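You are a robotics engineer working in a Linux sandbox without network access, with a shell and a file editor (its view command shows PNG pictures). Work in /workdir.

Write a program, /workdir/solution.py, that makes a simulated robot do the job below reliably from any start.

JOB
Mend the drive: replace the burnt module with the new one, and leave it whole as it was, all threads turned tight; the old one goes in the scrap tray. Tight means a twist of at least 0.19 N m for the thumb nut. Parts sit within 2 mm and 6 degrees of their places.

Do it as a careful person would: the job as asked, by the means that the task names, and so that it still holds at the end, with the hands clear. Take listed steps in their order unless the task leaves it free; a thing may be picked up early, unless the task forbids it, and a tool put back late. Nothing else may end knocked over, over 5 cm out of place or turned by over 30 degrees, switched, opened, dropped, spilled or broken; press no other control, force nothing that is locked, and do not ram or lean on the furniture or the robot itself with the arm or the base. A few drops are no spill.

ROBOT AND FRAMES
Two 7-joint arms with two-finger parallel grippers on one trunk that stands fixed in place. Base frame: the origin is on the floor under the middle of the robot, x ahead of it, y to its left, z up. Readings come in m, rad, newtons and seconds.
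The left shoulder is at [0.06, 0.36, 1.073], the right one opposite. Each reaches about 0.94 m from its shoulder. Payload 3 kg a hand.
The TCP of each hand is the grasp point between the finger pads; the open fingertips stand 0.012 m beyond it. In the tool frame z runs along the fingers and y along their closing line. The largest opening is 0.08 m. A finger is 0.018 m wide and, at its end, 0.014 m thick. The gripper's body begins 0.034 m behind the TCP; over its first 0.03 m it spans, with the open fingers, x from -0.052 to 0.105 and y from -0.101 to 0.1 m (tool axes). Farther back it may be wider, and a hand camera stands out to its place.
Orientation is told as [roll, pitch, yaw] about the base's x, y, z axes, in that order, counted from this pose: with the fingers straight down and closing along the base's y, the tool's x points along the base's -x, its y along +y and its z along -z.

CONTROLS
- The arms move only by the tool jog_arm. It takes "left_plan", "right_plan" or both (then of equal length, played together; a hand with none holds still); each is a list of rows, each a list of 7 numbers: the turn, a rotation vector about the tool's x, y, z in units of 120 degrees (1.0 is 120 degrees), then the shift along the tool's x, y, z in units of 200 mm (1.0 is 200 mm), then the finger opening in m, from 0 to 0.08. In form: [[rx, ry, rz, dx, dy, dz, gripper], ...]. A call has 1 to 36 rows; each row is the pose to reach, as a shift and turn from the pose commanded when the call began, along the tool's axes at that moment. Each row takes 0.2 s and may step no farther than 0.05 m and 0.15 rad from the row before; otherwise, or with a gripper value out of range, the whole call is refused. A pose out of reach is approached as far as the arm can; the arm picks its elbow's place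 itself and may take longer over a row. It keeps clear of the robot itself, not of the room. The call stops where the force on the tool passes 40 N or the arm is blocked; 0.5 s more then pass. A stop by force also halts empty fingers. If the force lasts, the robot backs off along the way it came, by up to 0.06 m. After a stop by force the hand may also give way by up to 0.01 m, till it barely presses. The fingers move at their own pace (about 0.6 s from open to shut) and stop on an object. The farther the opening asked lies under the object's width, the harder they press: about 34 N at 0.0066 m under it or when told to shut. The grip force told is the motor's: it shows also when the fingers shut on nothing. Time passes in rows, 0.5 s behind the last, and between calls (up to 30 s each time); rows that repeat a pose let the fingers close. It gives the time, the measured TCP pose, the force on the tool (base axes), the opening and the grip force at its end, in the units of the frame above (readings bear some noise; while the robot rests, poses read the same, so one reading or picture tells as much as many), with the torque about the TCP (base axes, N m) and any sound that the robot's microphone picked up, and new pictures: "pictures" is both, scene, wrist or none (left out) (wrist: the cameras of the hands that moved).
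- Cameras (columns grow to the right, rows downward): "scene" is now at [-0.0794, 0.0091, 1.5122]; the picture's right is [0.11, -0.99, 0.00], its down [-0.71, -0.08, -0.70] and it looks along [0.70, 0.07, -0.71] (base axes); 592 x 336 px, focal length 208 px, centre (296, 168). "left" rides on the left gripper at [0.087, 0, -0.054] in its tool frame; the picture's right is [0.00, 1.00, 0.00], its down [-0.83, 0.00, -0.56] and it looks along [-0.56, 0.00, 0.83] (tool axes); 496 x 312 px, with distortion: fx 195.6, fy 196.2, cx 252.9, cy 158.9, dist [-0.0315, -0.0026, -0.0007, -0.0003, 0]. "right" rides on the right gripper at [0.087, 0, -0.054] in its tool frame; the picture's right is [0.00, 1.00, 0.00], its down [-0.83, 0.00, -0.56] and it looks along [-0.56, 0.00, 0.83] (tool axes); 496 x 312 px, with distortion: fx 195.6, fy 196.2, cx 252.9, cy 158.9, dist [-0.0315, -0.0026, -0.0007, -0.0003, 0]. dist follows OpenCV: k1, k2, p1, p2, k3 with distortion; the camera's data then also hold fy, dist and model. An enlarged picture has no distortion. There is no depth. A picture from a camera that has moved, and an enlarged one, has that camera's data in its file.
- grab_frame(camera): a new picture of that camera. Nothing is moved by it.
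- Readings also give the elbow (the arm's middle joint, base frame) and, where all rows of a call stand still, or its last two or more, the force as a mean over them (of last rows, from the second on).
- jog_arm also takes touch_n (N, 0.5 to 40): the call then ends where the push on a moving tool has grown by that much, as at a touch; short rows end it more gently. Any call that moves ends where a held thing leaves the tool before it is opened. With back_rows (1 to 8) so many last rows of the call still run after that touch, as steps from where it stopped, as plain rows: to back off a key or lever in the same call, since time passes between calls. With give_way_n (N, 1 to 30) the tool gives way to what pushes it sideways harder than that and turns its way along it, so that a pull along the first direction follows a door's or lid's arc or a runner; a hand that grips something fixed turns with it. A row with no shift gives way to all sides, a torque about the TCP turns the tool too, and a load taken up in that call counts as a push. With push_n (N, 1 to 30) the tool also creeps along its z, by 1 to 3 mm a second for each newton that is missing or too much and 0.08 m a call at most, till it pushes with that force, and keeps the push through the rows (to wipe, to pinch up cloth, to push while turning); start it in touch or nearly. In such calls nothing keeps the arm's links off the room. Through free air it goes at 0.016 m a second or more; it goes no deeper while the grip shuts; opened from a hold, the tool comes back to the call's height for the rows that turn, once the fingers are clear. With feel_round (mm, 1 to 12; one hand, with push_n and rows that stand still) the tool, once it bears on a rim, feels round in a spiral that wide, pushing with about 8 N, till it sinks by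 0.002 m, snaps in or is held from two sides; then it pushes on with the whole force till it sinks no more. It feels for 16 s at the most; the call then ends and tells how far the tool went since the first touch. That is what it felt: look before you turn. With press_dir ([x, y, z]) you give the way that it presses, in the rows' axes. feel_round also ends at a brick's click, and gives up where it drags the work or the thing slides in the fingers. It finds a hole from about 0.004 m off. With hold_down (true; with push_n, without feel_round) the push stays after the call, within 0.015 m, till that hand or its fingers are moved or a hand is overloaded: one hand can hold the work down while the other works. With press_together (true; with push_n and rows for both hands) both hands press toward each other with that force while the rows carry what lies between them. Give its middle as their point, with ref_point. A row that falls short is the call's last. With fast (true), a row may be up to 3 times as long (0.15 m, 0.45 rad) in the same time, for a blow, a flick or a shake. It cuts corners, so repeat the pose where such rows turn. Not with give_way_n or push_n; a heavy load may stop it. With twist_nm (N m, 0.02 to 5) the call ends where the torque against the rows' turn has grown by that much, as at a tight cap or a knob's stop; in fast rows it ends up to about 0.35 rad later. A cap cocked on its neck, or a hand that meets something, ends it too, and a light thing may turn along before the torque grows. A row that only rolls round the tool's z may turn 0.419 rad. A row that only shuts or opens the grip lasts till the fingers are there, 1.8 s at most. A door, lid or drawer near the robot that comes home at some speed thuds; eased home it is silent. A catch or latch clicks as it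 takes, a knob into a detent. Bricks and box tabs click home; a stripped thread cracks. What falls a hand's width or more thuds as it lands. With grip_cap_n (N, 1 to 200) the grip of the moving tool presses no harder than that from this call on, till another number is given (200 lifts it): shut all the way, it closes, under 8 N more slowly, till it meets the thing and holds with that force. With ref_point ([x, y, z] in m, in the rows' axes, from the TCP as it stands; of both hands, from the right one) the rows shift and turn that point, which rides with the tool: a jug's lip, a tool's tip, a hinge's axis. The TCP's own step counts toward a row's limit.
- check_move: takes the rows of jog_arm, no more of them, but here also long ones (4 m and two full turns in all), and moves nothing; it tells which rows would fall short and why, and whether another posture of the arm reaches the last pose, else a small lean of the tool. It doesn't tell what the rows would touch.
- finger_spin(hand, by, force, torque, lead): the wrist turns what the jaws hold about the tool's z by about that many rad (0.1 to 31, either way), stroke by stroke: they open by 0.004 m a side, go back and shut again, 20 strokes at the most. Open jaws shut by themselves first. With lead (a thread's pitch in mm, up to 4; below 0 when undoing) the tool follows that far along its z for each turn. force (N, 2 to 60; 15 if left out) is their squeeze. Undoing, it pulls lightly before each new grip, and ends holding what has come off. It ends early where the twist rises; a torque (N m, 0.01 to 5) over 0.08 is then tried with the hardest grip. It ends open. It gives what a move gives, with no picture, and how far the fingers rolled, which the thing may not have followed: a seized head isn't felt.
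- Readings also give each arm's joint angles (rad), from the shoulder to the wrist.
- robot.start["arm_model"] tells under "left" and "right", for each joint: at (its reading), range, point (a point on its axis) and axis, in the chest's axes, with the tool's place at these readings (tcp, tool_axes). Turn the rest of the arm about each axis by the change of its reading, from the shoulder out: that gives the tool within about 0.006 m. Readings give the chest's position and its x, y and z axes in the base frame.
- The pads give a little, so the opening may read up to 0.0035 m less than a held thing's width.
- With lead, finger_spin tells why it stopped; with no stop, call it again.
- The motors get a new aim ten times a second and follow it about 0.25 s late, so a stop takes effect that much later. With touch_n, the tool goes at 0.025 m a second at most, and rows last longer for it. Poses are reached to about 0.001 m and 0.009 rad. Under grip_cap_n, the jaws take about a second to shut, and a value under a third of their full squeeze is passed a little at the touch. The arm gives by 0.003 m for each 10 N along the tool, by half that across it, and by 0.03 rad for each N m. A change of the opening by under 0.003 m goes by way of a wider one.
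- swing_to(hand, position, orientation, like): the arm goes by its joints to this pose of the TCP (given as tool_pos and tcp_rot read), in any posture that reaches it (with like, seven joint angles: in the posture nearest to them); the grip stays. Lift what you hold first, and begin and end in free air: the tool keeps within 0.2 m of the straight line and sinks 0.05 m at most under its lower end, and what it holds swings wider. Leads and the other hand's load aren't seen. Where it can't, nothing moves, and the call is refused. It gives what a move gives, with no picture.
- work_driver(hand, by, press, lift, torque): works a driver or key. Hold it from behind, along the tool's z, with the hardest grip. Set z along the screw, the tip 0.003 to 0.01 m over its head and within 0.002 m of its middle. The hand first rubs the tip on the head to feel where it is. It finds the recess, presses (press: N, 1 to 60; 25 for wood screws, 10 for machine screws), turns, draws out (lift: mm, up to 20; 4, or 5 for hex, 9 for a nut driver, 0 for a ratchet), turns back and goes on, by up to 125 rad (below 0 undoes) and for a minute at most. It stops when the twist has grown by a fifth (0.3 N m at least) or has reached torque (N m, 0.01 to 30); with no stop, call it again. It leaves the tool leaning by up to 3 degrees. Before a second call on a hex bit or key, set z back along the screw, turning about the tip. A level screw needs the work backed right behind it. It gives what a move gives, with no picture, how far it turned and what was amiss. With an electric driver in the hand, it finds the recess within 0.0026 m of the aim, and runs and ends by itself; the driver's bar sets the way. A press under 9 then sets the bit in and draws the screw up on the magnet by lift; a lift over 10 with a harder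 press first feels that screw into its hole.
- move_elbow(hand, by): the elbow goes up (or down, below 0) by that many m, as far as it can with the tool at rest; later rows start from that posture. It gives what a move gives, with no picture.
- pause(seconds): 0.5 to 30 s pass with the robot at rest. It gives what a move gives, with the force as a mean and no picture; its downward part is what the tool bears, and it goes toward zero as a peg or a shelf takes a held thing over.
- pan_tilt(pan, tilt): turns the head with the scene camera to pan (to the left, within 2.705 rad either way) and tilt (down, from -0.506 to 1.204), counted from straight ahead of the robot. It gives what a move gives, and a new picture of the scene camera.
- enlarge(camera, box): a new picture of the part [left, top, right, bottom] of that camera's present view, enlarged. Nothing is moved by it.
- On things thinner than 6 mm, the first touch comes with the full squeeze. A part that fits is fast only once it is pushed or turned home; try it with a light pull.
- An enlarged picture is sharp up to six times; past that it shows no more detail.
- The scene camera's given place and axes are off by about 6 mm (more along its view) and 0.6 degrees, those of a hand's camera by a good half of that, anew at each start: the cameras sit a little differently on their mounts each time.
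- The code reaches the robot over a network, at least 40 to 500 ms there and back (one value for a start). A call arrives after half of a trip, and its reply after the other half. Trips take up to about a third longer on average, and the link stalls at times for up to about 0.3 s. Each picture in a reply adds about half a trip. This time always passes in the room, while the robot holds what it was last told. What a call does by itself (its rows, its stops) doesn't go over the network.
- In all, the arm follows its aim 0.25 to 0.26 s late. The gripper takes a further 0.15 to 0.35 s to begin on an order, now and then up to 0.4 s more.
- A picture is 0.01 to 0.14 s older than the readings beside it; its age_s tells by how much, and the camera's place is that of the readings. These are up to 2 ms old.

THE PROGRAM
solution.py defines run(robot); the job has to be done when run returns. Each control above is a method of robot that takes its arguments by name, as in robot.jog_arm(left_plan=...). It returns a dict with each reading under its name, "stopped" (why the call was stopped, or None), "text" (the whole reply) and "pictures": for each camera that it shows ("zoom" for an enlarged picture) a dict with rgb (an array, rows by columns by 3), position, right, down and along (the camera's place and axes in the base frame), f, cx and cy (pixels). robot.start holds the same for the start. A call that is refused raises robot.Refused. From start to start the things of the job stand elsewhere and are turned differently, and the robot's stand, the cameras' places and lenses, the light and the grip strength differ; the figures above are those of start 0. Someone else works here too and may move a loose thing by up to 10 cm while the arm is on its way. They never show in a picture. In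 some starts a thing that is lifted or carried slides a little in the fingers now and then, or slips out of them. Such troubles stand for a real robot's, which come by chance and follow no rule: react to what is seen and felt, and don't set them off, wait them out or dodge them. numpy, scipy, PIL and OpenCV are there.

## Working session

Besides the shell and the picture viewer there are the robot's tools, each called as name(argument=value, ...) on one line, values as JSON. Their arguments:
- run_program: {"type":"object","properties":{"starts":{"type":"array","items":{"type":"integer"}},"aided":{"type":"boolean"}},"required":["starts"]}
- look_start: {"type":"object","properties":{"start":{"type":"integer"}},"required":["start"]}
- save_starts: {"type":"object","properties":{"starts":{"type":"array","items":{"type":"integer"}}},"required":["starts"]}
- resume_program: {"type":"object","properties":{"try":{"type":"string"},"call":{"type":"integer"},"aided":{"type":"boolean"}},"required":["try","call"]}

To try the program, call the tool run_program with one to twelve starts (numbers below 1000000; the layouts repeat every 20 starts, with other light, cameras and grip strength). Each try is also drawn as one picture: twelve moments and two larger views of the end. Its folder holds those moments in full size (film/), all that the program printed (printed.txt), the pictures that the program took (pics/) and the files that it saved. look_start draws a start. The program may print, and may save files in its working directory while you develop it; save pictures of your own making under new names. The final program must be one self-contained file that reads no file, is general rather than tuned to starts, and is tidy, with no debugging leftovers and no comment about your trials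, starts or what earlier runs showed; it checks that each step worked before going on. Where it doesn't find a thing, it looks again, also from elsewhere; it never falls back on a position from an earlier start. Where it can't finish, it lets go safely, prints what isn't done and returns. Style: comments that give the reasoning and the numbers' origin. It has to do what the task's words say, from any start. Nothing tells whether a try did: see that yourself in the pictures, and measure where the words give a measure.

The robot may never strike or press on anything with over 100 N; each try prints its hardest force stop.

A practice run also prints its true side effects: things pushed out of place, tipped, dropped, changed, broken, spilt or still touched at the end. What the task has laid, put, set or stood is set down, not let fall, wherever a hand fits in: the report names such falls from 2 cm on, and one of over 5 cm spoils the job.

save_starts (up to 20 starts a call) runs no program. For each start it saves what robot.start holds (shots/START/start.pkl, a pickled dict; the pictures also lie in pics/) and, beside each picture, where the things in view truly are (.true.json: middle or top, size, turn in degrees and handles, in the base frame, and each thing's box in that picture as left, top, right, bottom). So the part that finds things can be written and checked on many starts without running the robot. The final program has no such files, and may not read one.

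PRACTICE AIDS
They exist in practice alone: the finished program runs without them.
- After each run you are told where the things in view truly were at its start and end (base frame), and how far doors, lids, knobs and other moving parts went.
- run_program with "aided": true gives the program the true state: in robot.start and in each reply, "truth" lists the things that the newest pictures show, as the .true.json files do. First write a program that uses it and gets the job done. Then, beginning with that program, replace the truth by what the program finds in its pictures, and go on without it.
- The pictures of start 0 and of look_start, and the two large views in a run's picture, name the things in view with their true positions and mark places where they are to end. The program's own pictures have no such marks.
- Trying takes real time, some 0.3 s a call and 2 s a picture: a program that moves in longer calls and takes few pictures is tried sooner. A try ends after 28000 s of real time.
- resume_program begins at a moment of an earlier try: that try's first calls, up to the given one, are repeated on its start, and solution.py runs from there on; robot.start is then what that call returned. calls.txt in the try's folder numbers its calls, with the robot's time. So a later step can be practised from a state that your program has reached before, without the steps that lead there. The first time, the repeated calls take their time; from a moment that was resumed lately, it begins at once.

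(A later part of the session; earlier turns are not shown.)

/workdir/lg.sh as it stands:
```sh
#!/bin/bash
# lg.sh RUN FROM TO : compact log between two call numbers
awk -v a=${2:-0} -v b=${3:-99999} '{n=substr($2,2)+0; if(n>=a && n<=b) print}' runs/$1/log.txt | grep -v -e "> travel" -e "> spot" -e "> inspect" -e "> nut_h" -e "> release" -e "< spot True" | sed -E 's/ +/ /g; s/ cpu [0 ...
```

```bash
cd /workdir; ls runs | tail -12; ls runs/025_start6 | head -20; ./lg.sh 025_start6 135 160; echo ------; ./lg.sh 025_start0 345 412
```

```text
023_start1
023_start2
023_start3
023_start7
024_start10
024_start12
024_start2
024_start3
025_start0
025_start3
025_start5
025_start6
calls.txt
film
film.png
log.txt
m001_6_drive.jpg
m002_6_drive.jpg
m003_6_drive.jpg
m004_6_drive.jpg
m005_6_drive.jpg
m006_6_drive.jpg
m007_6_drive.jpg
m008_6_drive.jpg
m009_6_scrap_tray.jpg
m010_6_scrap_tray.jpg
m011_6_scrap_tray.jpg
m012_6_scrap_tray.jpg
m013_6_spares_plate.jpg
m014_6_spares_plate.jpg
m015_6_spares_plate.jpg
m016_6_new_module.jpg
318.9 #135 jog n9 rz0.00 d [7.2 115.8 89.8] g0.0 -> [620.2 158.4 778.9] j7 0.69 gap 49.7 F [0.7, -0.2, -1.6] Tz 0.0 
318.9 #136 match m045_136_heat_sink 0.61 (620.1 158.9 758.1 y-158.9 t0.2) ERR [0.1 0.8 0.1] y0.1 tilt 0
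318.9 #136 < held heat sink tool off grip [0.1 -0.3 -0.8] [0.1 -0.3 -0.1] ERR [0.1 0.8 0.1] y0.1 tilt 0
318.9 #136 > set_down
322.7 #137 jog n11 rz-0.00 d [-0.2 1.1 20.1] g0.0 {'touch_n': 5} -> [619.5 160.8 760.5] j7 0.68 gap 49.7 F [0.2, -0.1, -0.8] Tz 0.0 TOUCH11ged by as muc 
324.0 #138 jog n1 rz0.00 d [0. 0. 0.] g60.7 -> [619.5 160.8 760.6] j7 0.68 gap 60.5 F [-0.1, -0.8, 0.1] Tz 0.0 
325.4 #139 jog n4 rz0.00 d [-0.1 -0.1 -30.] g60.7 -> [618.9 160.3 790.6] j7 0.69 gap 60.5 F [0.2, -0.1, 0.3] Tz 0.02 
325.4 #139 > scrap burnt module
325.4 #139 > pick burnt module
329.1 #140 jog n15 rz1.57 d [-7.7 -115.7 -91.8] g80.0 -> [666.8 55.1 882.4] j7 -0.61 gap 79.3 F [-0.6, -0.4, 0.3] Tz 0.01 
329.1 #141 match m046_141_drive 0.67 (667.6 54.9 740.0 y-158.7 t0.0) ERR [0.6 -0.1 -0.] y0.3 tilt 0
329.1 #141 match m047_141_burnt_module 0.65 (667.6 54.9 760.0 y-158.7 t0.0) ERR [0.6 -0.1 -0.] y0.3 tilt 0
331.8 #142 jog n5 rz0.00 d [46.6 0.4 81.8] g50.0 -> [650.8 98.2 801.7] j7 -0.87 gap 49.5 F [-0.5, 0.0, 0.1] Tz -0.05 
333.1 #143 jog n3 rz-0.00 d [-20.4 0.1 17.5] g50.0 -> [660.6 76.9 789.] j7 -0.81 gap 49.5 F [-0.4, -0.7, -0.3] Tz 0.0 
333.9 #144 jog n1 rz0.00 d [-1.8 -1.5 -1.6] g50.0 -> [659.4 74.8 791.4] j7 -0.83 gap 49.5 F [-0.1, 0.2, 0.1] Tz 0.02 
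335.4 #145 jog n4 rz-0.00 d [0.3 0.4 13.6] g50.0 {'touch_n': 10} -> [660.7 70.9 778.9] j7 -0.81 gap 49.5 F [0.1, 0.2, -0.1] Tz -0.01 
336.3 #146 jog n1 rz0.00 d [0.5 0.6 0.5] g50.0 -> [661.8 71.6 778.8] j7 -0.82 gap 49.5 F [-0.5, 0.1, 0.1] Tz -0.02 
338.1 #147 jog n1 rz0.00 d [0. 0. 0.] g0.0 -> [661.2 71.4 778.] j7 -0.81 gap 39.0 F [-0.4, 0.5, -0.7] Tz 0.0 
338.1 #147 > lift
340.7 #148 jog n7 rz-0.00 d [4.3 0. -20.1] g0.0 -> [657.7 81.5 795.9] j7 -0.83 gap 0.0 F [0.7, -0.3, -0.8] Tz -0.01 STOP stopped in row 7 (left hand): the held thing left the tool; the comma
340.7 #148 !! TROUBLE the burnt module slipped out of the fingers
340.7 #148 !! TROUBLE the burnt module slipped out of the fingers
340.7 #148 !! TROUBLE the burnt module slipped out of the fingers
340.7 #148 PRINT the burnt module slipped out of the fingers; trying again
340.7 #148 > recover
342.0 #149 jog n1 rz0.00 d [0. 0. 0.] g35.0 -> [657.7 81.5 796.] j7 -0.83 gap 34.8 F [-0.2, 0.1, 0.2] Tz 0.02 
343.5 #150 jog n4 rz-0.00 d [-8.8 0.1 -28.7] g35.0 -> [658.4 81.2 825.] j7 -0.83 gap 34.8 F [0.1, 0.5, -1.0] Tz -0.03 
343.5 #150 > scrap burnt module
343.5 #150 > pick burnt module
343.5 #150 > seek burnt module
344.9 #151 jog n4 rz-0.18 d [-21.9 -5.6 -113.6] g35.0 -> [647.9 89. 940.1] j7 -0.49 gap 34.8 F [-0.4, -0.6, 0.9] Tz 0.01 
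344.9 #152 match m048_152_drive 0.59 (667.2 54.8 740.0 y-158.7 t0.0) ERR [0.2 -0.2 -0.] y0.3 tilt 0
344.9 #152 match m049_152_scrap_tray 0.58 (600.9 -189.4 740.0 y45.6 t0.0) ERR [-0.1 1.6 0.5] y0.6 tilt 0
344.9 #152 match m050_152_burnt_module 0.77 (664.2 60.5 772.4 y-158.1 t170.3) ERR [-1.2 1.5 -3.5] y-0.1 tilt 8
344.9 #152 match m051_152_burnt_module 0.46 (706.8 -229.0 837.1 y-18.6 t165.1) ERR [40. -285.4 61.4] y-40.6 tilt 8
344.9 #152 match m052_152_burnt_module 0.32 (1016.9 174.7 754.2 y-0.0 t175.2) ERR [350.4 116.6 -21.7] y-22.0 tilt 8
344.9 #152 match m053_152_burnt_module 0.66 (601.6 -243.0 731.0 y46.9 t39.7) ERR [-61.3 -304.2 -32.6] y24.9 tilt 8
344.9 #152 match m054_152_burnt_module 0.39 (926.7 267.0 757.0 y135.6 t100.6) ERR [255.7 204.1 -13.3] y-66.4 tilt 8
344.9 #152 > confirm burnt module
353.2 #153 jog n9 rz1.01 d [-34.4 -1.9 81.1] g80.0 -> [664.5 60.1 860.] j7 -1.36 gap 80.2 F [-0.5, 1.3, -0.5] Tz -0.01 
357.4 #155 jog n16 rz-1.70 d [-0.2 0.9 34.7] g80.0 -> [665.4 60.4 825.5] j7 0.18 gap 80.2 F [0.0, -0.1, 0.0] Tz 0.02 
357.4 #156 match m055_156_burnt_module 0.45 (661.3 59.9 774.6 y22.2 t168.0) ERR [-4. 0.6 -1.3] y0.2 tilt 8
357.4 #156 < confirm True (661.3 59.9 774.6 y22.2 t168.0) ERR [-4. 0.6 -1.3] y0.2 tilt 8
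357.4 #156 > stand_up burnt module
357.4 #156 !! TROUBLE the burnt module doesn't lie upright
357.4 #156 !! TROUBLE the burnt module doesn't lie upright
357.4 #156 !! TROUBLE the burnt module doesn't lie upright
357.4 #156 PRINT the burnt module doesn't lie upright; trying again
357.4 #156 > recover
358.8 #157 jog n1 rz0.00 d [0. 0. 0.] g80.0 -> [665.4 60.3 825.5] j7 0.18 gap 80.2 F [-0.2, -0.4, -0.3] Tz -0.01 
360.3 #158 jog n4 rz0.00 d [0.1 -0.1 -30.] g80.0 -> [665.1 60. 855.4] j7 0.18 gap 80.2 F [-0.6, 0.3, -0.6] Tz 0.03 
360.3 #158 > scrap burnt module
360.3 #158 > pick burnt module
363.4 #159 jog n12 rz0.86 d [2.5 -2.4 -3.4] g80.0 -> [661.2 58.4 858.8] j7 -0.58 gap 80.2 F [0.2, 0.0, 0.2] Tz -0.02 
363.4 #160 match m056_160_burnt_module 0.52 (666.7 62.8 774.6 y19.8 t168.0) ERR [1.3 3.4 -1.3] y-2.2 tilt 8
363.4 #160 > stand_up burnt module
363.4 #160 !! TROUBLE the burnt module doesn't lie upright
363.4 #160 !! TROUBLE the burnt module doesn't lie upright
363.4 #160 !! TROUBLE the burnt module doesn't lie upright
363.4 #160 PRINT the burnt module doesn't lie upright; trying again
363.4 #160 > recover
------
621.3 #345 jog n13 rz-4.71 d [-0. -0. -0.] g35.0 -> [801.1 131.8 842.1] j7 1.45 gap 34.4 F [0.2, 0.0, 0.8] Tz -0.02 
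621.3 #346 match m112_346_drive 0.58 (774.5 108.6 740.0 y-137.8 t0.0) ERR [-0.5 0.6 -0.] y0.2 tilt 0
621.3 #346 match m113_346_second_nut 0.59 (801.2 132.9 826.3 y-137.6 t0.5) ERR [-0.7 0.9 0.8] y-6.6 tilt 0
621.3 #346 < nut_height 0.003280465441688918 (800.9 133.1 826.3 y161.6 t0.0) ERR [-1.1 1.1 0.8] y-22.4 tilt 0
623.2 #347 jog n1 rz0.00 d [-0.9 0.5 0.4] g35.0 -> [801. 132.6 842.3] j7 1.45 gap 34.4 F [-0.4, 0.6, 0.1] Tz 0.0 
624.5 #348 jog n1 rz0.00 d [0. 0. 0.] g20.5 -> [801.4 132.8 842.3] j7 1.45 gap 23.9 F [0.4, 0.4, 0.7] Tz 0.02 
627.6 #349 jog n12 rz4.71 d [0. 0. 0.7] g20.5 {'twist_nm': 0.12} -> [801.1 132.5 841.6] j7 -2.98 gap 23.9 F [0.7, -1.1, 0.1] Tz -0.05 
631.2 #350 jog n13 rz-4.71 d [-0. -0. -0.] g35.0 -> [800.8 133.4 841.] j7 1.46 gap 34.9 F [-0.9, -0.4, -0.1] Tz -0.01 
631.2 #351 match m114_351_drive 0.59 (774.1 108.7 740.0 y-137.5 t0.0) ERR [-0.9 0.7 -0.] y0.5 tilt 0
631.2 #351 match m115_351_second_nut 0.58 (800.7 133.2 825.3 y-137.4 t0.5) ERR [-0.2 0.2 -0.2] y-6.4 tilt 0
631.2 #351 < nut_height 0.002275809887356872 (800.4 133.3 825.3 y161.1 t0.0) ERR [-0.6 0.3 -0.2] y22.1 tilt 0
633.4 #352 jog n1 rz0.00 d [0. 0. 0.] g20.5 -> [801.1 132.9 841.2] j7 1.45 gap 23.6 F [0.0, -0.5, -0.3] Tz 0.0 
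636.4 #353 jog n12 rz4.71 d [0. 0. 0.7] g20.5 {'twist_nm': 0.12} -> [801.1 133.1 840.6] j7 -2.97 gap 23.6 F [-0.7, 0.0, 0.8] Tz -0.01 
640.0 #354 jog n13 rz-4.71 d [-0. -0. -0.] g35.0 -> [801.5 133.5 841.] j7 1.46 gap 34.6 F [0.2, 0.4, 0.2] Tz -0.01 
640.0 #355 match m116_355_drive 0.60 (774.0 108.9 740.0 y-137.5 t0.0) ERR [-1. -0.1 -0.] y-0.5 tilt 0
640.0 #355 match m117_355_second_nut 0.61 (800.7 133.1 824.7 y-137.4 t0.5) ERR [-0.2 0.1 0.2] y-6.4 tilt 0
640.0 #355 < nut_height 0.0017127837458986717 (800.5 133.2 824.7 y160.9 t0.0) ERR [-0.5 0.2 0.2] y21.9 tilt 0
642.4 #356 jog n1 rz0.00 d [0. 0. 0.] g20.5 -> [801.4 133.4 840.8] j7 1.45 gap 23.5 F [-0.4, 0.3, 0.2] Tz 0.05 
645.5 #357 jog n12 rz4.71 d [0. 0. 0.7] g20.5 {'twist_nm': 0.12} -> [800.9 133. 840.] j7 -2.97 gap 23.5 F [-0.3, 0.9, 0.1] Tz 0.04 
649.0 #358 jog n13 rz-4.71 d [-0. -0. -0.] g35.0 -> [801.4 133.4 839.6] j7 1.46 gap 34.9 F [-0.3, 1.0, 0.0] Tz -0.02 
649.0 #359 match m118_359_drive 0.59 (774.1 108.9 740.0 y-137.4 t0.0) ERR [-0.9 -0.1 -0.] y-0.4 tilt 0
649.0 #359 match m119_359_second_nut 0.61 (800.6 133.3 824.0 y-137.2 t0.3) ERR [-0.4 0.3 0.5] y-6.2 tilt 0
649.0 #359 < nut_height 0.0009503078433573675 (800.4 133.5 824.0 y161.3 t0.0) ERR [-0.6 0.5 0.5] y22.3 tilt 0
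651.1 #360 jog n1 rz0.00 d [0. 0. 0.] g20.5 -> [801.3 133.4 839.6] j7 1.46 gap 24.1 F [0.2, 0.0, 0.2] Tz 0.0 
654.1 #361 jog n12 rz4.71 d [0. 0. 0.7] g20.5 {'twist_nm': 0.12} -> [800.9 132.9 839.1] j7 -2.97 gap 24.1 F [-0.5, -0.1, 0.0] Tz -0.04 
657.8 #362 jog n13 rz-4.71 d [-0. -0. -0.] g35.0 -> [801.1 132.7 839.] j7 1.46 gap 34.9 F [-0.2, -0.3, 1.5] Tz 0.02 
657.8 #363 match m120_363_drive 0.59 (774.3 108.7 740.0 y-137.3 t0.0) ERR [-0.7 -0.3 -0.] y-0.3 tilt 0
657.8 #363 match m121_363_second_nut 0.57 (800.8 133.3 823.1 y-137.1 t0.3) ERR [-0.1 0.3 0.6] y-6.1 tilt 0
657.8 #363 < nut_height 0.00012904407381442162 (800.5 133.4 823.1 y161.4 t0.0) ERR [-0.5 0.4 0.6] y22.4 tilt 0
660.1 #364 jog n1 rz0.00 d [0. 0. 0.] g20.5 -> [800.9 132.7 839.2] j7 1.45 gap 23.6 F [0.6, 0.2, 0.4] Tz 0.0 
661.7 #365 jog n12 rz4.71 d [0. 0. 0.7] g20.5 {'twist_nm': 0.12} -> [800.8 133. 839.] j7 0.25 gap 23.6 F [-0.7, 0.5, -0.1] Tz 0.01 STOP stopped in row 5 (left hand): the torque grew by the a
663.7 #366 jog n5 rz-1.57 d [-0. -0. -0.] g35.0 -> [800.6 132.9 838.9] j7 1.73 gap 34.5 F [-0.6, 0.0, -1.1] Tz -0.04 
663.7 #367 match m122_367_drive 0.55 (774.2 109.7 740.0 y-137.1 t0.0) ERR [-0.8 0.7 -0.] y-0.1 tilt 0
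663.7 #367 match m123_367_second_nut 0.61 (800.6 134.1 823.0 y-136.8 t0.3) ERR [-0.4 1.1 0.5] y-21.8 tilt 0
663.7 #367 < nut_height 1.4296020922621722e-05 (800.5 134.2 823.0 y-2.5 t0.0) ERR [-0.5 1.2 0.5] y22.5 tilt 0
663.7 #367 > tighten second nut
666.0 #368 jog n1 rz0.00 d [0. 0. 0.] g20.5 -> [800.8 132.9 839.2] j7 1.72 gap 23.8 F [0.2, 0.1, -0.2] Tz -0.02 
666.8 #369 jog n1 rz0.00 d [0. 0. 0.] g0.0 -> [800.8 133. 839.2] j7 1.72 gap 23.7 F [2.8, -0.5, 1.0] Tz -0.01 
667.7 #370 jog n16 rz1.57 d [0. 0. 0.2] g0.0 {'twist_nm': 0.12} -> [800.8 133. 839.2] j7 1.69 gap 23.7 F [1.4, 0.9, -0.1] Tz -0.05 STOP stopped in row 2 (left hand): the torque grew by the a
672.1 #371 jog n27 rz0.79 d [0. 0. 0.] g0.0 {'twist_nm': 0.37} -> [800.7 133. 839.2] j7 1.44 gap 23.7 F [-1.0, 0.0, 1.0] Tz -0.14 STOP stopped in row 11 (left hand): the torque grew by the a
675.4 #372 jog n27 rz0.79 d [0. 0. 0.] g0.0 {'twist_nm': 0.45} -> [800.7 133.1 839.1] j7 1.29 gap 23.7 F [0.4, 0.2, -0.1] Tz -0.05 STOP stopped in row 7 (left hand): the torque grew by the a
676.9 #373 jog n1 rz0.00 d [0. 0. 0.] g35.0 -> [800.7 133.1 839.1] j7 1.30 gap 35.4 F [0.6, 0.0, 0.2] Tz 0.01 
678.3 #374 jog n4 rz0.00 d [-0.1 0. -30.] g35.0 -> [800.9 132.9 868.8] j7 1.30 gap 35.4 F [-0.2, -1.0, -0.4] Tz -0.01 
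678.3 #374 > tighten first nut
678.3 #374 > straddle first nut
679.5 #375 jog n3 rz-0.13 d [67.4 23.6 -10.9] g60.0 -> [747.8 85.1 880.] j7 1.49 gap 60.3 F [-0.4, -0.8, 0.0] Tz 0.02 
679.5 #376 match m124_376_drive 0.67 (774.4 109.4 740.0 y-137.2 t0.0) ERR [0.4 0.4 -0.] y-0.2 tilt 0
679.5 #376 match m125_376_first_nut 0.70 (747.9 85.0 823.5 y-137.2 t0.2) ERR [-0. 0.9 -0.] y-3.2 tilt 0
679.5 #376 < nut_height 0.00048655196587121807 (748.0 85.0 823.5 y158.2 t0.0) ERR [-0. 1. -0.] y22.2 tilt 0
682.1 #377 jog n1 rz0.00 d [0.5 -0.3 24.4] g38.0 -> [747.4 85.1 854.8] j7 1.48 gap 38.6 F [-0.3, -0.2, 0.8] Tz 0.03 
683.0 #378 jog n1 rz0.00 d [-0.1 -0.6 -0.7] g38.0 -> [747.9 85.1 855.3] j7 1.48 gap 38.6 F [0.0, 0.1, 0.5] Tz -0.05 
684.4 #379 jog n4 rz-0.00 d [0. -0.1 15.8] g38.0 {'touch_n': 10} -> [748.4 84.8 840.3] j7 1.48 gap 38.6 F [0.2, -0.7, 0.1] Tz -0.05 
685.2 #380 jog n1 rz0.00 d [-0.1 0.5 0.8] g38.0 -> [748.4 84.5 839.5] j7 1.48 gap 38.6 F [0.6, 0.0, -0.2] Tz 0.03 
685.2 #380 < straddle True (748.0 85.0 823.5 y158.2 t0.0) ERR [-0. 1. -0.] y22.2 tilt 0
686.5 #381 jog n1 rz0.00 d [0. 0. 0.] g20.5 -> [748.2 84.6 839.3] j7 1.48 gap 23.7 F [-0.6, 0.8, 1.2] Tz -0.05 
687.3 #382 jog n1 rz0.00 d [0. 0. 0.] g0.0 -> [748.2 84.6 839.3] j7 1.48 gap 23.3 F [1.0, -0.2, 0.0] Tz 0.01 
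690.1 #383 jog n16 rz1.57 d [0. 0. 0.2] g0.0 {'twist_nm': 0.12} -> [748.4 84.6 839.2] j7 1.03 gap 23.3 F [-2.0, -0.4, 0.2] Tz -0.01 STOP stopped in row 7 (left hand): the torque grew by the 
696.2 #384 jog n27 rz0.79 d [0. 0. 0.] g0.0 {'twist_nm': 0.33} -> [748.4 84.3 839.1] j7 0.31 gap 23.3 F [0.7, -0.2, -0.2] Tz 0.12 
700.6 #385 jog n16 rz1.57 d [0. 0. 0.2] g0.0 {'twist_nm': 0.12} -> [748.3 84.1 839.] j7 -0.54 gap 23.3 F [-1.4, 0.7, -0.7] Tz -0.03 STOP stopped in row 11 (left hand): the torque grew by the
708.2 #386 jog n27 rz0.79 d [0. 0. 0.] g0.0 {'twist_nm': 0.35} -> [747.7 84.3 838.5] j7 -1.25 gap 23.3 F [-1.7, 1.2, 1.2] Tz 0.15 
710.6 #387 jog n7 rz-2.36 d [-0. -0. -0.] g35.0 -> [748.5 84.7 839.5] j7 0.91 gap 35.1 F [-0.8, 1.0, 1.0] Tz -0.06 
711.9 #388 jog n1 rz0.00 d [0. 0. 0.] g0.0 -> [748.5 84.9 839.] j7 0.91 gap 23.6 F [-0.3, 2.7, -0.2] Tz 0.05 
712.7 #389 jog n16 rz1.57 d [0. 0. 0.2] g0.0 {'twist_nm': 0.12} -> [748.5 84.9 839.] j7 0.90 gap 23.6 F [3.2, -0.2, -0.1] Tz -0.07 STOP stopped in row 2 (left hand): the torque grew by the a
719.5 #390 jog n27 rz0.79 d [0. 0. 0.] g0.0 {'twist_nm': 0.39} -> [748.3 84.5 838.8] j7 0.20 gap 23.6 F [-1.9, 0.0, 0.6] Tz 0.18 
720.5 #391 jog n16 rz1.57 d [0. 0. 0.2] g0.0 {'twist_nm': 0.12} -> [748.3 84.5 838.8] j7 0.17 gap 23.6 F [0.2, -0.5, -0.2] Tz -0.13 STOP stopped in row 2 (left hand): the torque grew by the 
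726.8 #392 jog n27 rz0.79 d [0. 0. 0.] g0.0 {'twist_nm': 0.45} -> [748. 84. 838.8] j7 -0.45 gap 23.6 F [-1.5, 0.5, 1.0] Tz -0.25 STOP stopped in row 25 (left hand): the torque grew by the am
729.5 #393 jog n27 rz0.79 d [0. 0. 0.] g0.0 {'twist_nm': 0.45} -> [747.9 84. 838.7] j7 -0.56 gap 23.6 F [-0.9, 0.0, 0.7] Tz -0.19 STOP stopped in row 6 (left hand): the torque grew by the am
730.8 #394 jog n1 rz0.00 d [0. 0. 0.] g35.0 -> [747.9 84. 838.7] j7 -0.55 gap 35.7 F [-0.9, 0.0, -0.3] Tz -0.02 
732.2 #395 jog n4 rz-0.00 d [0.1 -0.1 -30.] g35.0 -> [748. 83.8 868.7] j7 -0.55 gap 35.7 F [0.5, 0.5, 0.4] Tz -0.04 
732.2 #395 > tighten second nut
732.2 #395 > straddle second nut
736.4 #396 jog n18 rz-2.08 d [15.6 71.1 -10.5] g60.0 -> [801. 134. 878.6] j7 1.29 gap 60.5 F [-0.3, -0.5, -0.4] Tz -0.02 
736.4 #397 match m126_397_drive 0.69 (773.8 109.1 740.0 y-137.5 t0.0) ERR [-0.2 0.1 -0.] y0.5 tilt 0
736.4 #397 match m127_397_second_nut 0.60 (800.4 133.5 822.7 y-137.3 t0.6) ERR [-0.5 0.5 0.2] y3.7 tilt 0
736.4 #397 < nut_height -0.00027594020952870224 (800.1 133.6 822.7 y60.4 t0.0) ERR [-0.9 0.6 0.2] y21.4 tilt 0
739.0 #398 jog n1 rz0.00 d [0.8 0.5 23.9] g38.0 -> [799.7 133.8 855.3] j7 1.29 gap 38.8 F [0.2, -0.4, -0.2] Tz -0.04 
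739.8 #399 jog n1 rz-0.00 d [-0.1 -0.5 0.6] g38.0 -> [800.5 134.1 854.4] j7 1.29 gap 38.8 F [-0.2, 0.3, -0.3] Tz 0.0 
741.2 #400 jog n4 rz-0.00 d [0.5 0.1 15.7] g38.0 {'touch_n': 10} -> [800.6 133. 838.8] j7 1.29 gap 38.8 F [0.1, 0.5, 0.2] Tz 0.0 
742.1 #401 jog n1 rz-0.00 d [-0.3 0.7 0.1] g38.0 -> [799.3 133.5 838.3] j7 1.29 gap 38.8 F [0.4, -0.2, 0.4] Tz -0.01 
742.9 #402 jog n1 rz-0.00 d [-0.5 -0.6 -0.4] g38.0 -> [800.3 133.9 838.8] j7 1.29 gap 38.8 F [0.3, 0.1, 0.1] Tz 0.01 
742.9 #402 < straddle True (800.1 133.6 822.7 y60.4 t0.0) ERR [-0.9 0.6 0.2] y21.4 tilt 0
744.1 #403 jog n1 rz0.00 d [0. 0. 0.] g20.5 -> [800.6 133.9 838.8] j7 1.29 gap 23.6 F [-0.5, -0.2, 1.4] Tz 0.01 
744.9 #404 jog n1 rz0.00 d [0. 0. 0.] g0.0 -> [800.6 133.9 838.8] j7 1.29 gap 23.5 F [-2.8, 1.5, 1.2] Tz 0.12 
745.8 #405 jog n16 rz1.57 d [0. 0. 0.2] g0.0 {'twist_nm': 0.12} -> [800.7 134.1 838.8] j7 1.29 gap 23.5 F [2.2, 0.4, 1.0] Tz 0.03 STOP stopped in row 2 (left hand): the torque grew by the am
746.8 #406 jog n27 rz0.79 d [0. 0. 0.] g0.0 {'twist_nm': 0.29} -> [800.6 134.1 838.8] j7 1.29 gap 23.5 F [-0.1, -0.1, -0.2] Tz 0.07 STOP stopped in row 2 (left hand): the torque grew by the 
747.8 #407 jog n27 rz0.79 d [0. 0. 0.] g0.0 {'twist_nm': 0.25} -> [800.6 134.1 838.8] j7 1.28 gap 23.5 F [1.9, 0.6, -0.5] Tz -0.09 STOP stopped in row 2 (left hand): the torque grew by the a
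749.3 #408 jog n1 rz0.00 d [0. 0. 0.] g35.0 -> [800.6 134.1 838.8] j7 1.29 gap 35.4 F [0.3, 0.2, 0.2] Tz 0.01 
750.7 #409 jog n4 rz0.00 d [0.1 -0. -30.] g35.0 -> [800.8 133.7 868.7] j7 1.29 gap 35.4 F [1.2, -0.3, -0.2] Tz 0.02 
750.7 #409 > finish
754.6 #410 jog n16 rz1.95 d [34.8 11.4 -19.7] g80.0 -> [773.8 109.8 888.7] j7 -0.49 gap 79.3 F [-0.3, 0.2, -0.4] Tz 0.02 
754.6 #410 > check_seated finger guard
754.6 #411 match m128_411_drive 0.67 (773.7 109.7 740.0 y-137.6 t0.0) ERR [-0.3 0.7 -0.] y-0.6 tilt 0
754.6 #411 match m129_411_finger_guard 0.76 (773.6 109.9 813.0 y-137.7 t0.0) ERR [-0.4 -0.1 -0.] y0.3 tilt 0
754.6 #411 > withdraw
758.5 #412 jog n9 rz-0.90 d [227.7 -83.7 -150.] g80.0 -> [566. 236.2 1038.5] j7 0.23 gap 79.3 F [-1.2, -0.4, 0.1] Tz 0.0 
758.5 #412 PRINT The drive is mended, both nuts are tight and the burnt module lies in the scrap tray.
```

View /workdir/start0/pics/000_scene.png

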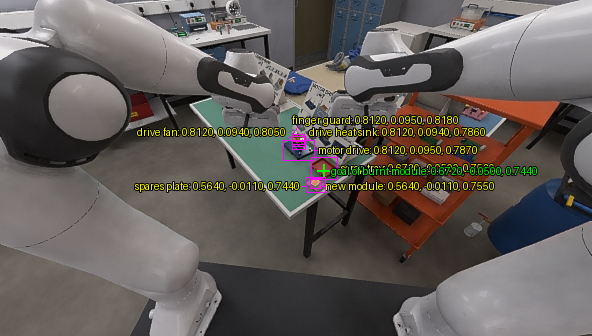

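```bash
cd /workdir; ls runs/025_start0 | grep -v "^m[0-9]" ; cat runs/025_start0/printed.txt | head -30; ./lg.sh 025_start5 150 215 | grep -v "jog" | head -60
```

```text
calls.txt
film
film.png
log.txt
pics
printed.txt
solution.py
state_110.pkl
state_12.pkl
state_123.pkl
state_137.pkl
state_157.pkl
state_195.pkl
state_218.pkl
state_241.pkl
state_265.pkl
state_313.pkl
state_367.pkl
state_58.pkl
state_94.pkl
The drive is mended, both nuts are tight and the burnt module lies in the scrap tray.
361.0 #150 !! TROUBLE something is in the way under the burnt module
361.0 #150 !! TROUBLE something is in the way under the burnt module
361.0 #150 PRINT something is in the way under the burnt module; trying again
361.0 #150 > recover
361.0 #150 > park
364.7 #152 match m048_152_burnt_module 0.84 (538.2 70.9 755.4 y-165.4 t7.2) ERR [-0.5 1. -5.7] y0.6 tilt 17
364.7 #152 < held burnt module tool off grip [4. 0.1 1.8] [0. -23.5 0.] ERR [-0.5 1. -5.7] y0.6 tilt 17
364.7 #152 > set_down
368.0 #153 !! TROUBLE something is in the way under the burnt module
368.0 #153 !! TROUBLE something is in the way under the burnt module
368.0 #153 !! TROUBLE something is in the way under the burnt module
368.0 #153 PRINT something is in the way under the burnt module; trying again
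368.0 #153 > recover
368.0 #153 > park
370.4 #155 match m049_155_burnt_module 0.81 (460.0 59.3 758.7 y-165.2 t7.1) ERR [-0.2 0.2 -3.4] y-0.2 tilt 24
370.4 #155 < held burnt module tool off grip [3.6 0.2 1.2] [-0. -16.5 0.] ERR [-0.2 0.2 -3.4] y-0.2 tilt 24
370.4 #155 > set_down
377.0 #158 > scrap burnt module
377.0 #158 > pick burnt module
379.1 #160 match m050_160_burnt_module 0.73 (460.3 60.8 740.0 y-165.6 t0.0) ERR [-0.7 0.8 0.] y0.4 tilt 0
387.2 #165 > lift
388.9 #167 match m051_167_burnt_module 0.76 (460.0 62.7 754.4 y-165.5 t17.3) ERR [0.5 0.7 -3.9] y0.5 tilt 0
388.9 #167 < held burnt module tool off grip [3.7 0.1 -0.] [0.1 -17.1 -0.] ERR [0.5 0.7 -3.9] y0.5 tilt 0
393.1 #169 match m052_169_scrap_tray 0.52 (599.5 -119.3 740.0 y44.6 t0.0) ERR [-0.5 0.7 0.5] y-0.4 tilt 0
393.1 #170 match m053_170_burnt_module 0.80 (599.1 -121.0 794.5 y-120.5 t0.2) ERR [0.1 -0. -3.5] y0.5 tilt 17
393.1 #170 < held burnt module tool off grip [3.4 0.2 0.] [0.1 -17.2 -0.] ERR [0.1 -0. -3.5] y0.5 tilt 17
393.1 #170 > set_down scrap tray
404.5 #176 match m054_176_scrap_tray 0.42 (596.3 -117.8 740.0 y43.6 t0.0) ERR [-2.7 -0.8 0.5] y-1.4 tilt 0
404.5 #176 match m055_176_burnt_module 0.65 (596.6 -117.4 744.0 y-120.4 t0.0) ERR [-0.4 0.6 0.] y-0.4 tilt 0
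404.5 #176 > fit new module
404.5 #176 > pick new module
408.6 #178 match m056_178_new_module 0.59 (506.4 -20.8 746.7 y-41.4 t0.0) ERR [1.4 1.2 -1.3] y-0.4 tilt 0
416.9 #183 > lift
418.5 #185 match m057_185_new_module 0.79 (504.7 -22.8 762.4 y-41.2 t16.2) ERR [-0. 0.6 -3.8] y-0.2 tilt 0
418.5 #185 < held new module tool off grip [2.8 0.1 2.] [-0.2 -16.4 0.1] ERR [-0. 0.6 -3.8] y-0.2 tilt 0
422.7 #187 match m058_187_new_module 0.83 (683.7 138.6 781.5 y-89.5 t16.1) ERR [-0.3 -0.4 0.2] y-0.5 tilt 16
422.7 #187 < held new module tool off grip [-1.1 0.1 2.] [-0.2 -0.4 0.2] ERR [-0.3 -0.4 0.2] y-0.5 tilt 16
425.8 #188 > line_up
425.8 #189 match m059_189_new_module 0.78 (733.8 139.1 768.3 y-89.6 t16.2) ERR [-0.2 0.1 -4.] y0.4 tilt 0
425.8 #189 < held new module tool off grip [2.3 0.1 2.1] [-0.2 -16.4 0.2] ERR [-0.2 0.1 -4.] y0.4 tilt 0
425.8 #190 match m060_190_drive 0.50 (743.0 138.7 740.0 y-90.1 t0.0) ERR [0. -0.3 -0.] y-0.1 tilt 0
431.9 #194 match m061_194_new_module 0.81 (753.4 139.3 766.3 y-90.2 t1.1) ERR [11.5 0.4 -5.7] y-0.2 tilt 16
431.9 #194 < held new module tool off grip [11.8 -0.1 -2.1] [-0.6 -17.4 0.4] ERR [11.5 0.4 -5.7] y-0.2 tilt 16
431.9 #195 match m062_195_drive 0.46 (743.3 139.1 740.0 y-89.3 t0.0) ERR [0.3 0.1 -0.] y0.7 tilt 0
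434.7 #197 match m063_197_new_module 0.80 (734.4 138.5 768.1 y-89.4 t0.5) ERR [2.4 0.4 -5.9] y-0.4 tilt 17
434.7 #197 < held new module tool off grip [3.4 0.1 0.3] [-0.5 -17.2 0.4] ERR [2.4 0.4 -5.9] y-0.4 tilt 17
434.7 #198 match m064_198_drive 0.46 (742.7 138.9 740.0 y-89.3 t0.0) ERR [-0.3 -0.1 -0.] y0.7 tilt 0
438.5 #201 match m065_201_new_module 0.80 (739.1 139.8 769.6 y-89.4 t0.9) ERR [-1. 0.7 -3.4] y-0.4 tilt 17
438.5 #201 < held new module tool off grip [0.4 -0. 2.7] [-0.3 -16.3 0.2] ERR [-1. 0.7 -3.4] y-0.4 tilt 17
438.5 #202 match m066_202_drive 0.47 (742.8 138.9 740.0 y-89.8 t0.0) ERR [-0.2 -0.1 -0.] y0.2 tilt 0
443.4 #205 !! TROUBLE the new module has slid in the fingers
443.4 #205 PRINT the new module has slid in the fingers; trying again
443.4 #205 > recover
443.4 #205 > lift
447.1 #207 > park
449.7 #209 match m067_209_new_module 0.78 (641.7 232.5 758.2 y-45.1 t0.0) ERR [1.7 1.5 -3.8] y-0.1 tilt 16
449.7 #209 < held new module tool off grip [3.5 0.1 1.8] [-0.1 -16.5 0.2] ERR [1.7 1.5 -3.8] y-0.1 tilt 16
449.7 #209 > set_down
456.8 #212 > fit new module
456.8 #212 > pick new module
```

```bash
cd /workdir; ls runs/025_start0/pics | head -8; ls runs/025_start0/pics | wc -l; cat runs/025_start0/pics/$(ls runs/025_start0/pics | grep json | sed -n 12p) | head -c 1500; echo; head -c 600 runs/025_start0/calls.txt; cat runs/025_start*/log.txt | grep -c "match m"
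```

```text
000_left.json
000_left.png
000_right.json
000_right.png
000_scene.json
000_scene.png
003_left.json
003_left.png
170
{"position": [0.8358, 0.0758, 0.9315], "right": [-0.0827, -0.9966, -0.0016], "down": [-0.8232, 0.0673, 0.5638], "along": [-0.5618, 0.0479, -0.826], "f": 254.0, "cx": 311.1, "cy": 223.6, "age_s": 0.025}
1 2.4 s jog_arm
2 4.5 s jog_arm
3 4.6 s grab_frame
4 4.8 s grab_frame
5 7.1 s jog_arm
6 7.2 s grab_frame
7 34.2 s jog_arm
8 34.3 s enlarge
9 38.0 s jog_arm
10 38.1 s enlarge
11 41.9 s jog_arm
12 42.0 s enlarge
13 47.8 s jog_arm
14 48.0 s enlarge
15 50.5 s jog_arm
16 51.5 s jog_arm
17 53.5 s jog_arm
18 55.4 s jog_arm
19 59.1 s jog_arm
20 60.7 s jog_arm
21 62.1 s jog_arm
22 63.1 s jog_arm
23 63.3 s enlarge
24 66.5 s jog_arm
25 66.7 s enlarge
26 69.2 s jog_arm
27 70.1 s jog_arm
28 71.5 s jog_arm
29 72.3 s jog_arm
30 73.1 s jog_arm
31 74.9 s jog_arm
32 76.2 s jog_arm
33 79.7 s jog_arm
34 83.2 s jo325
```

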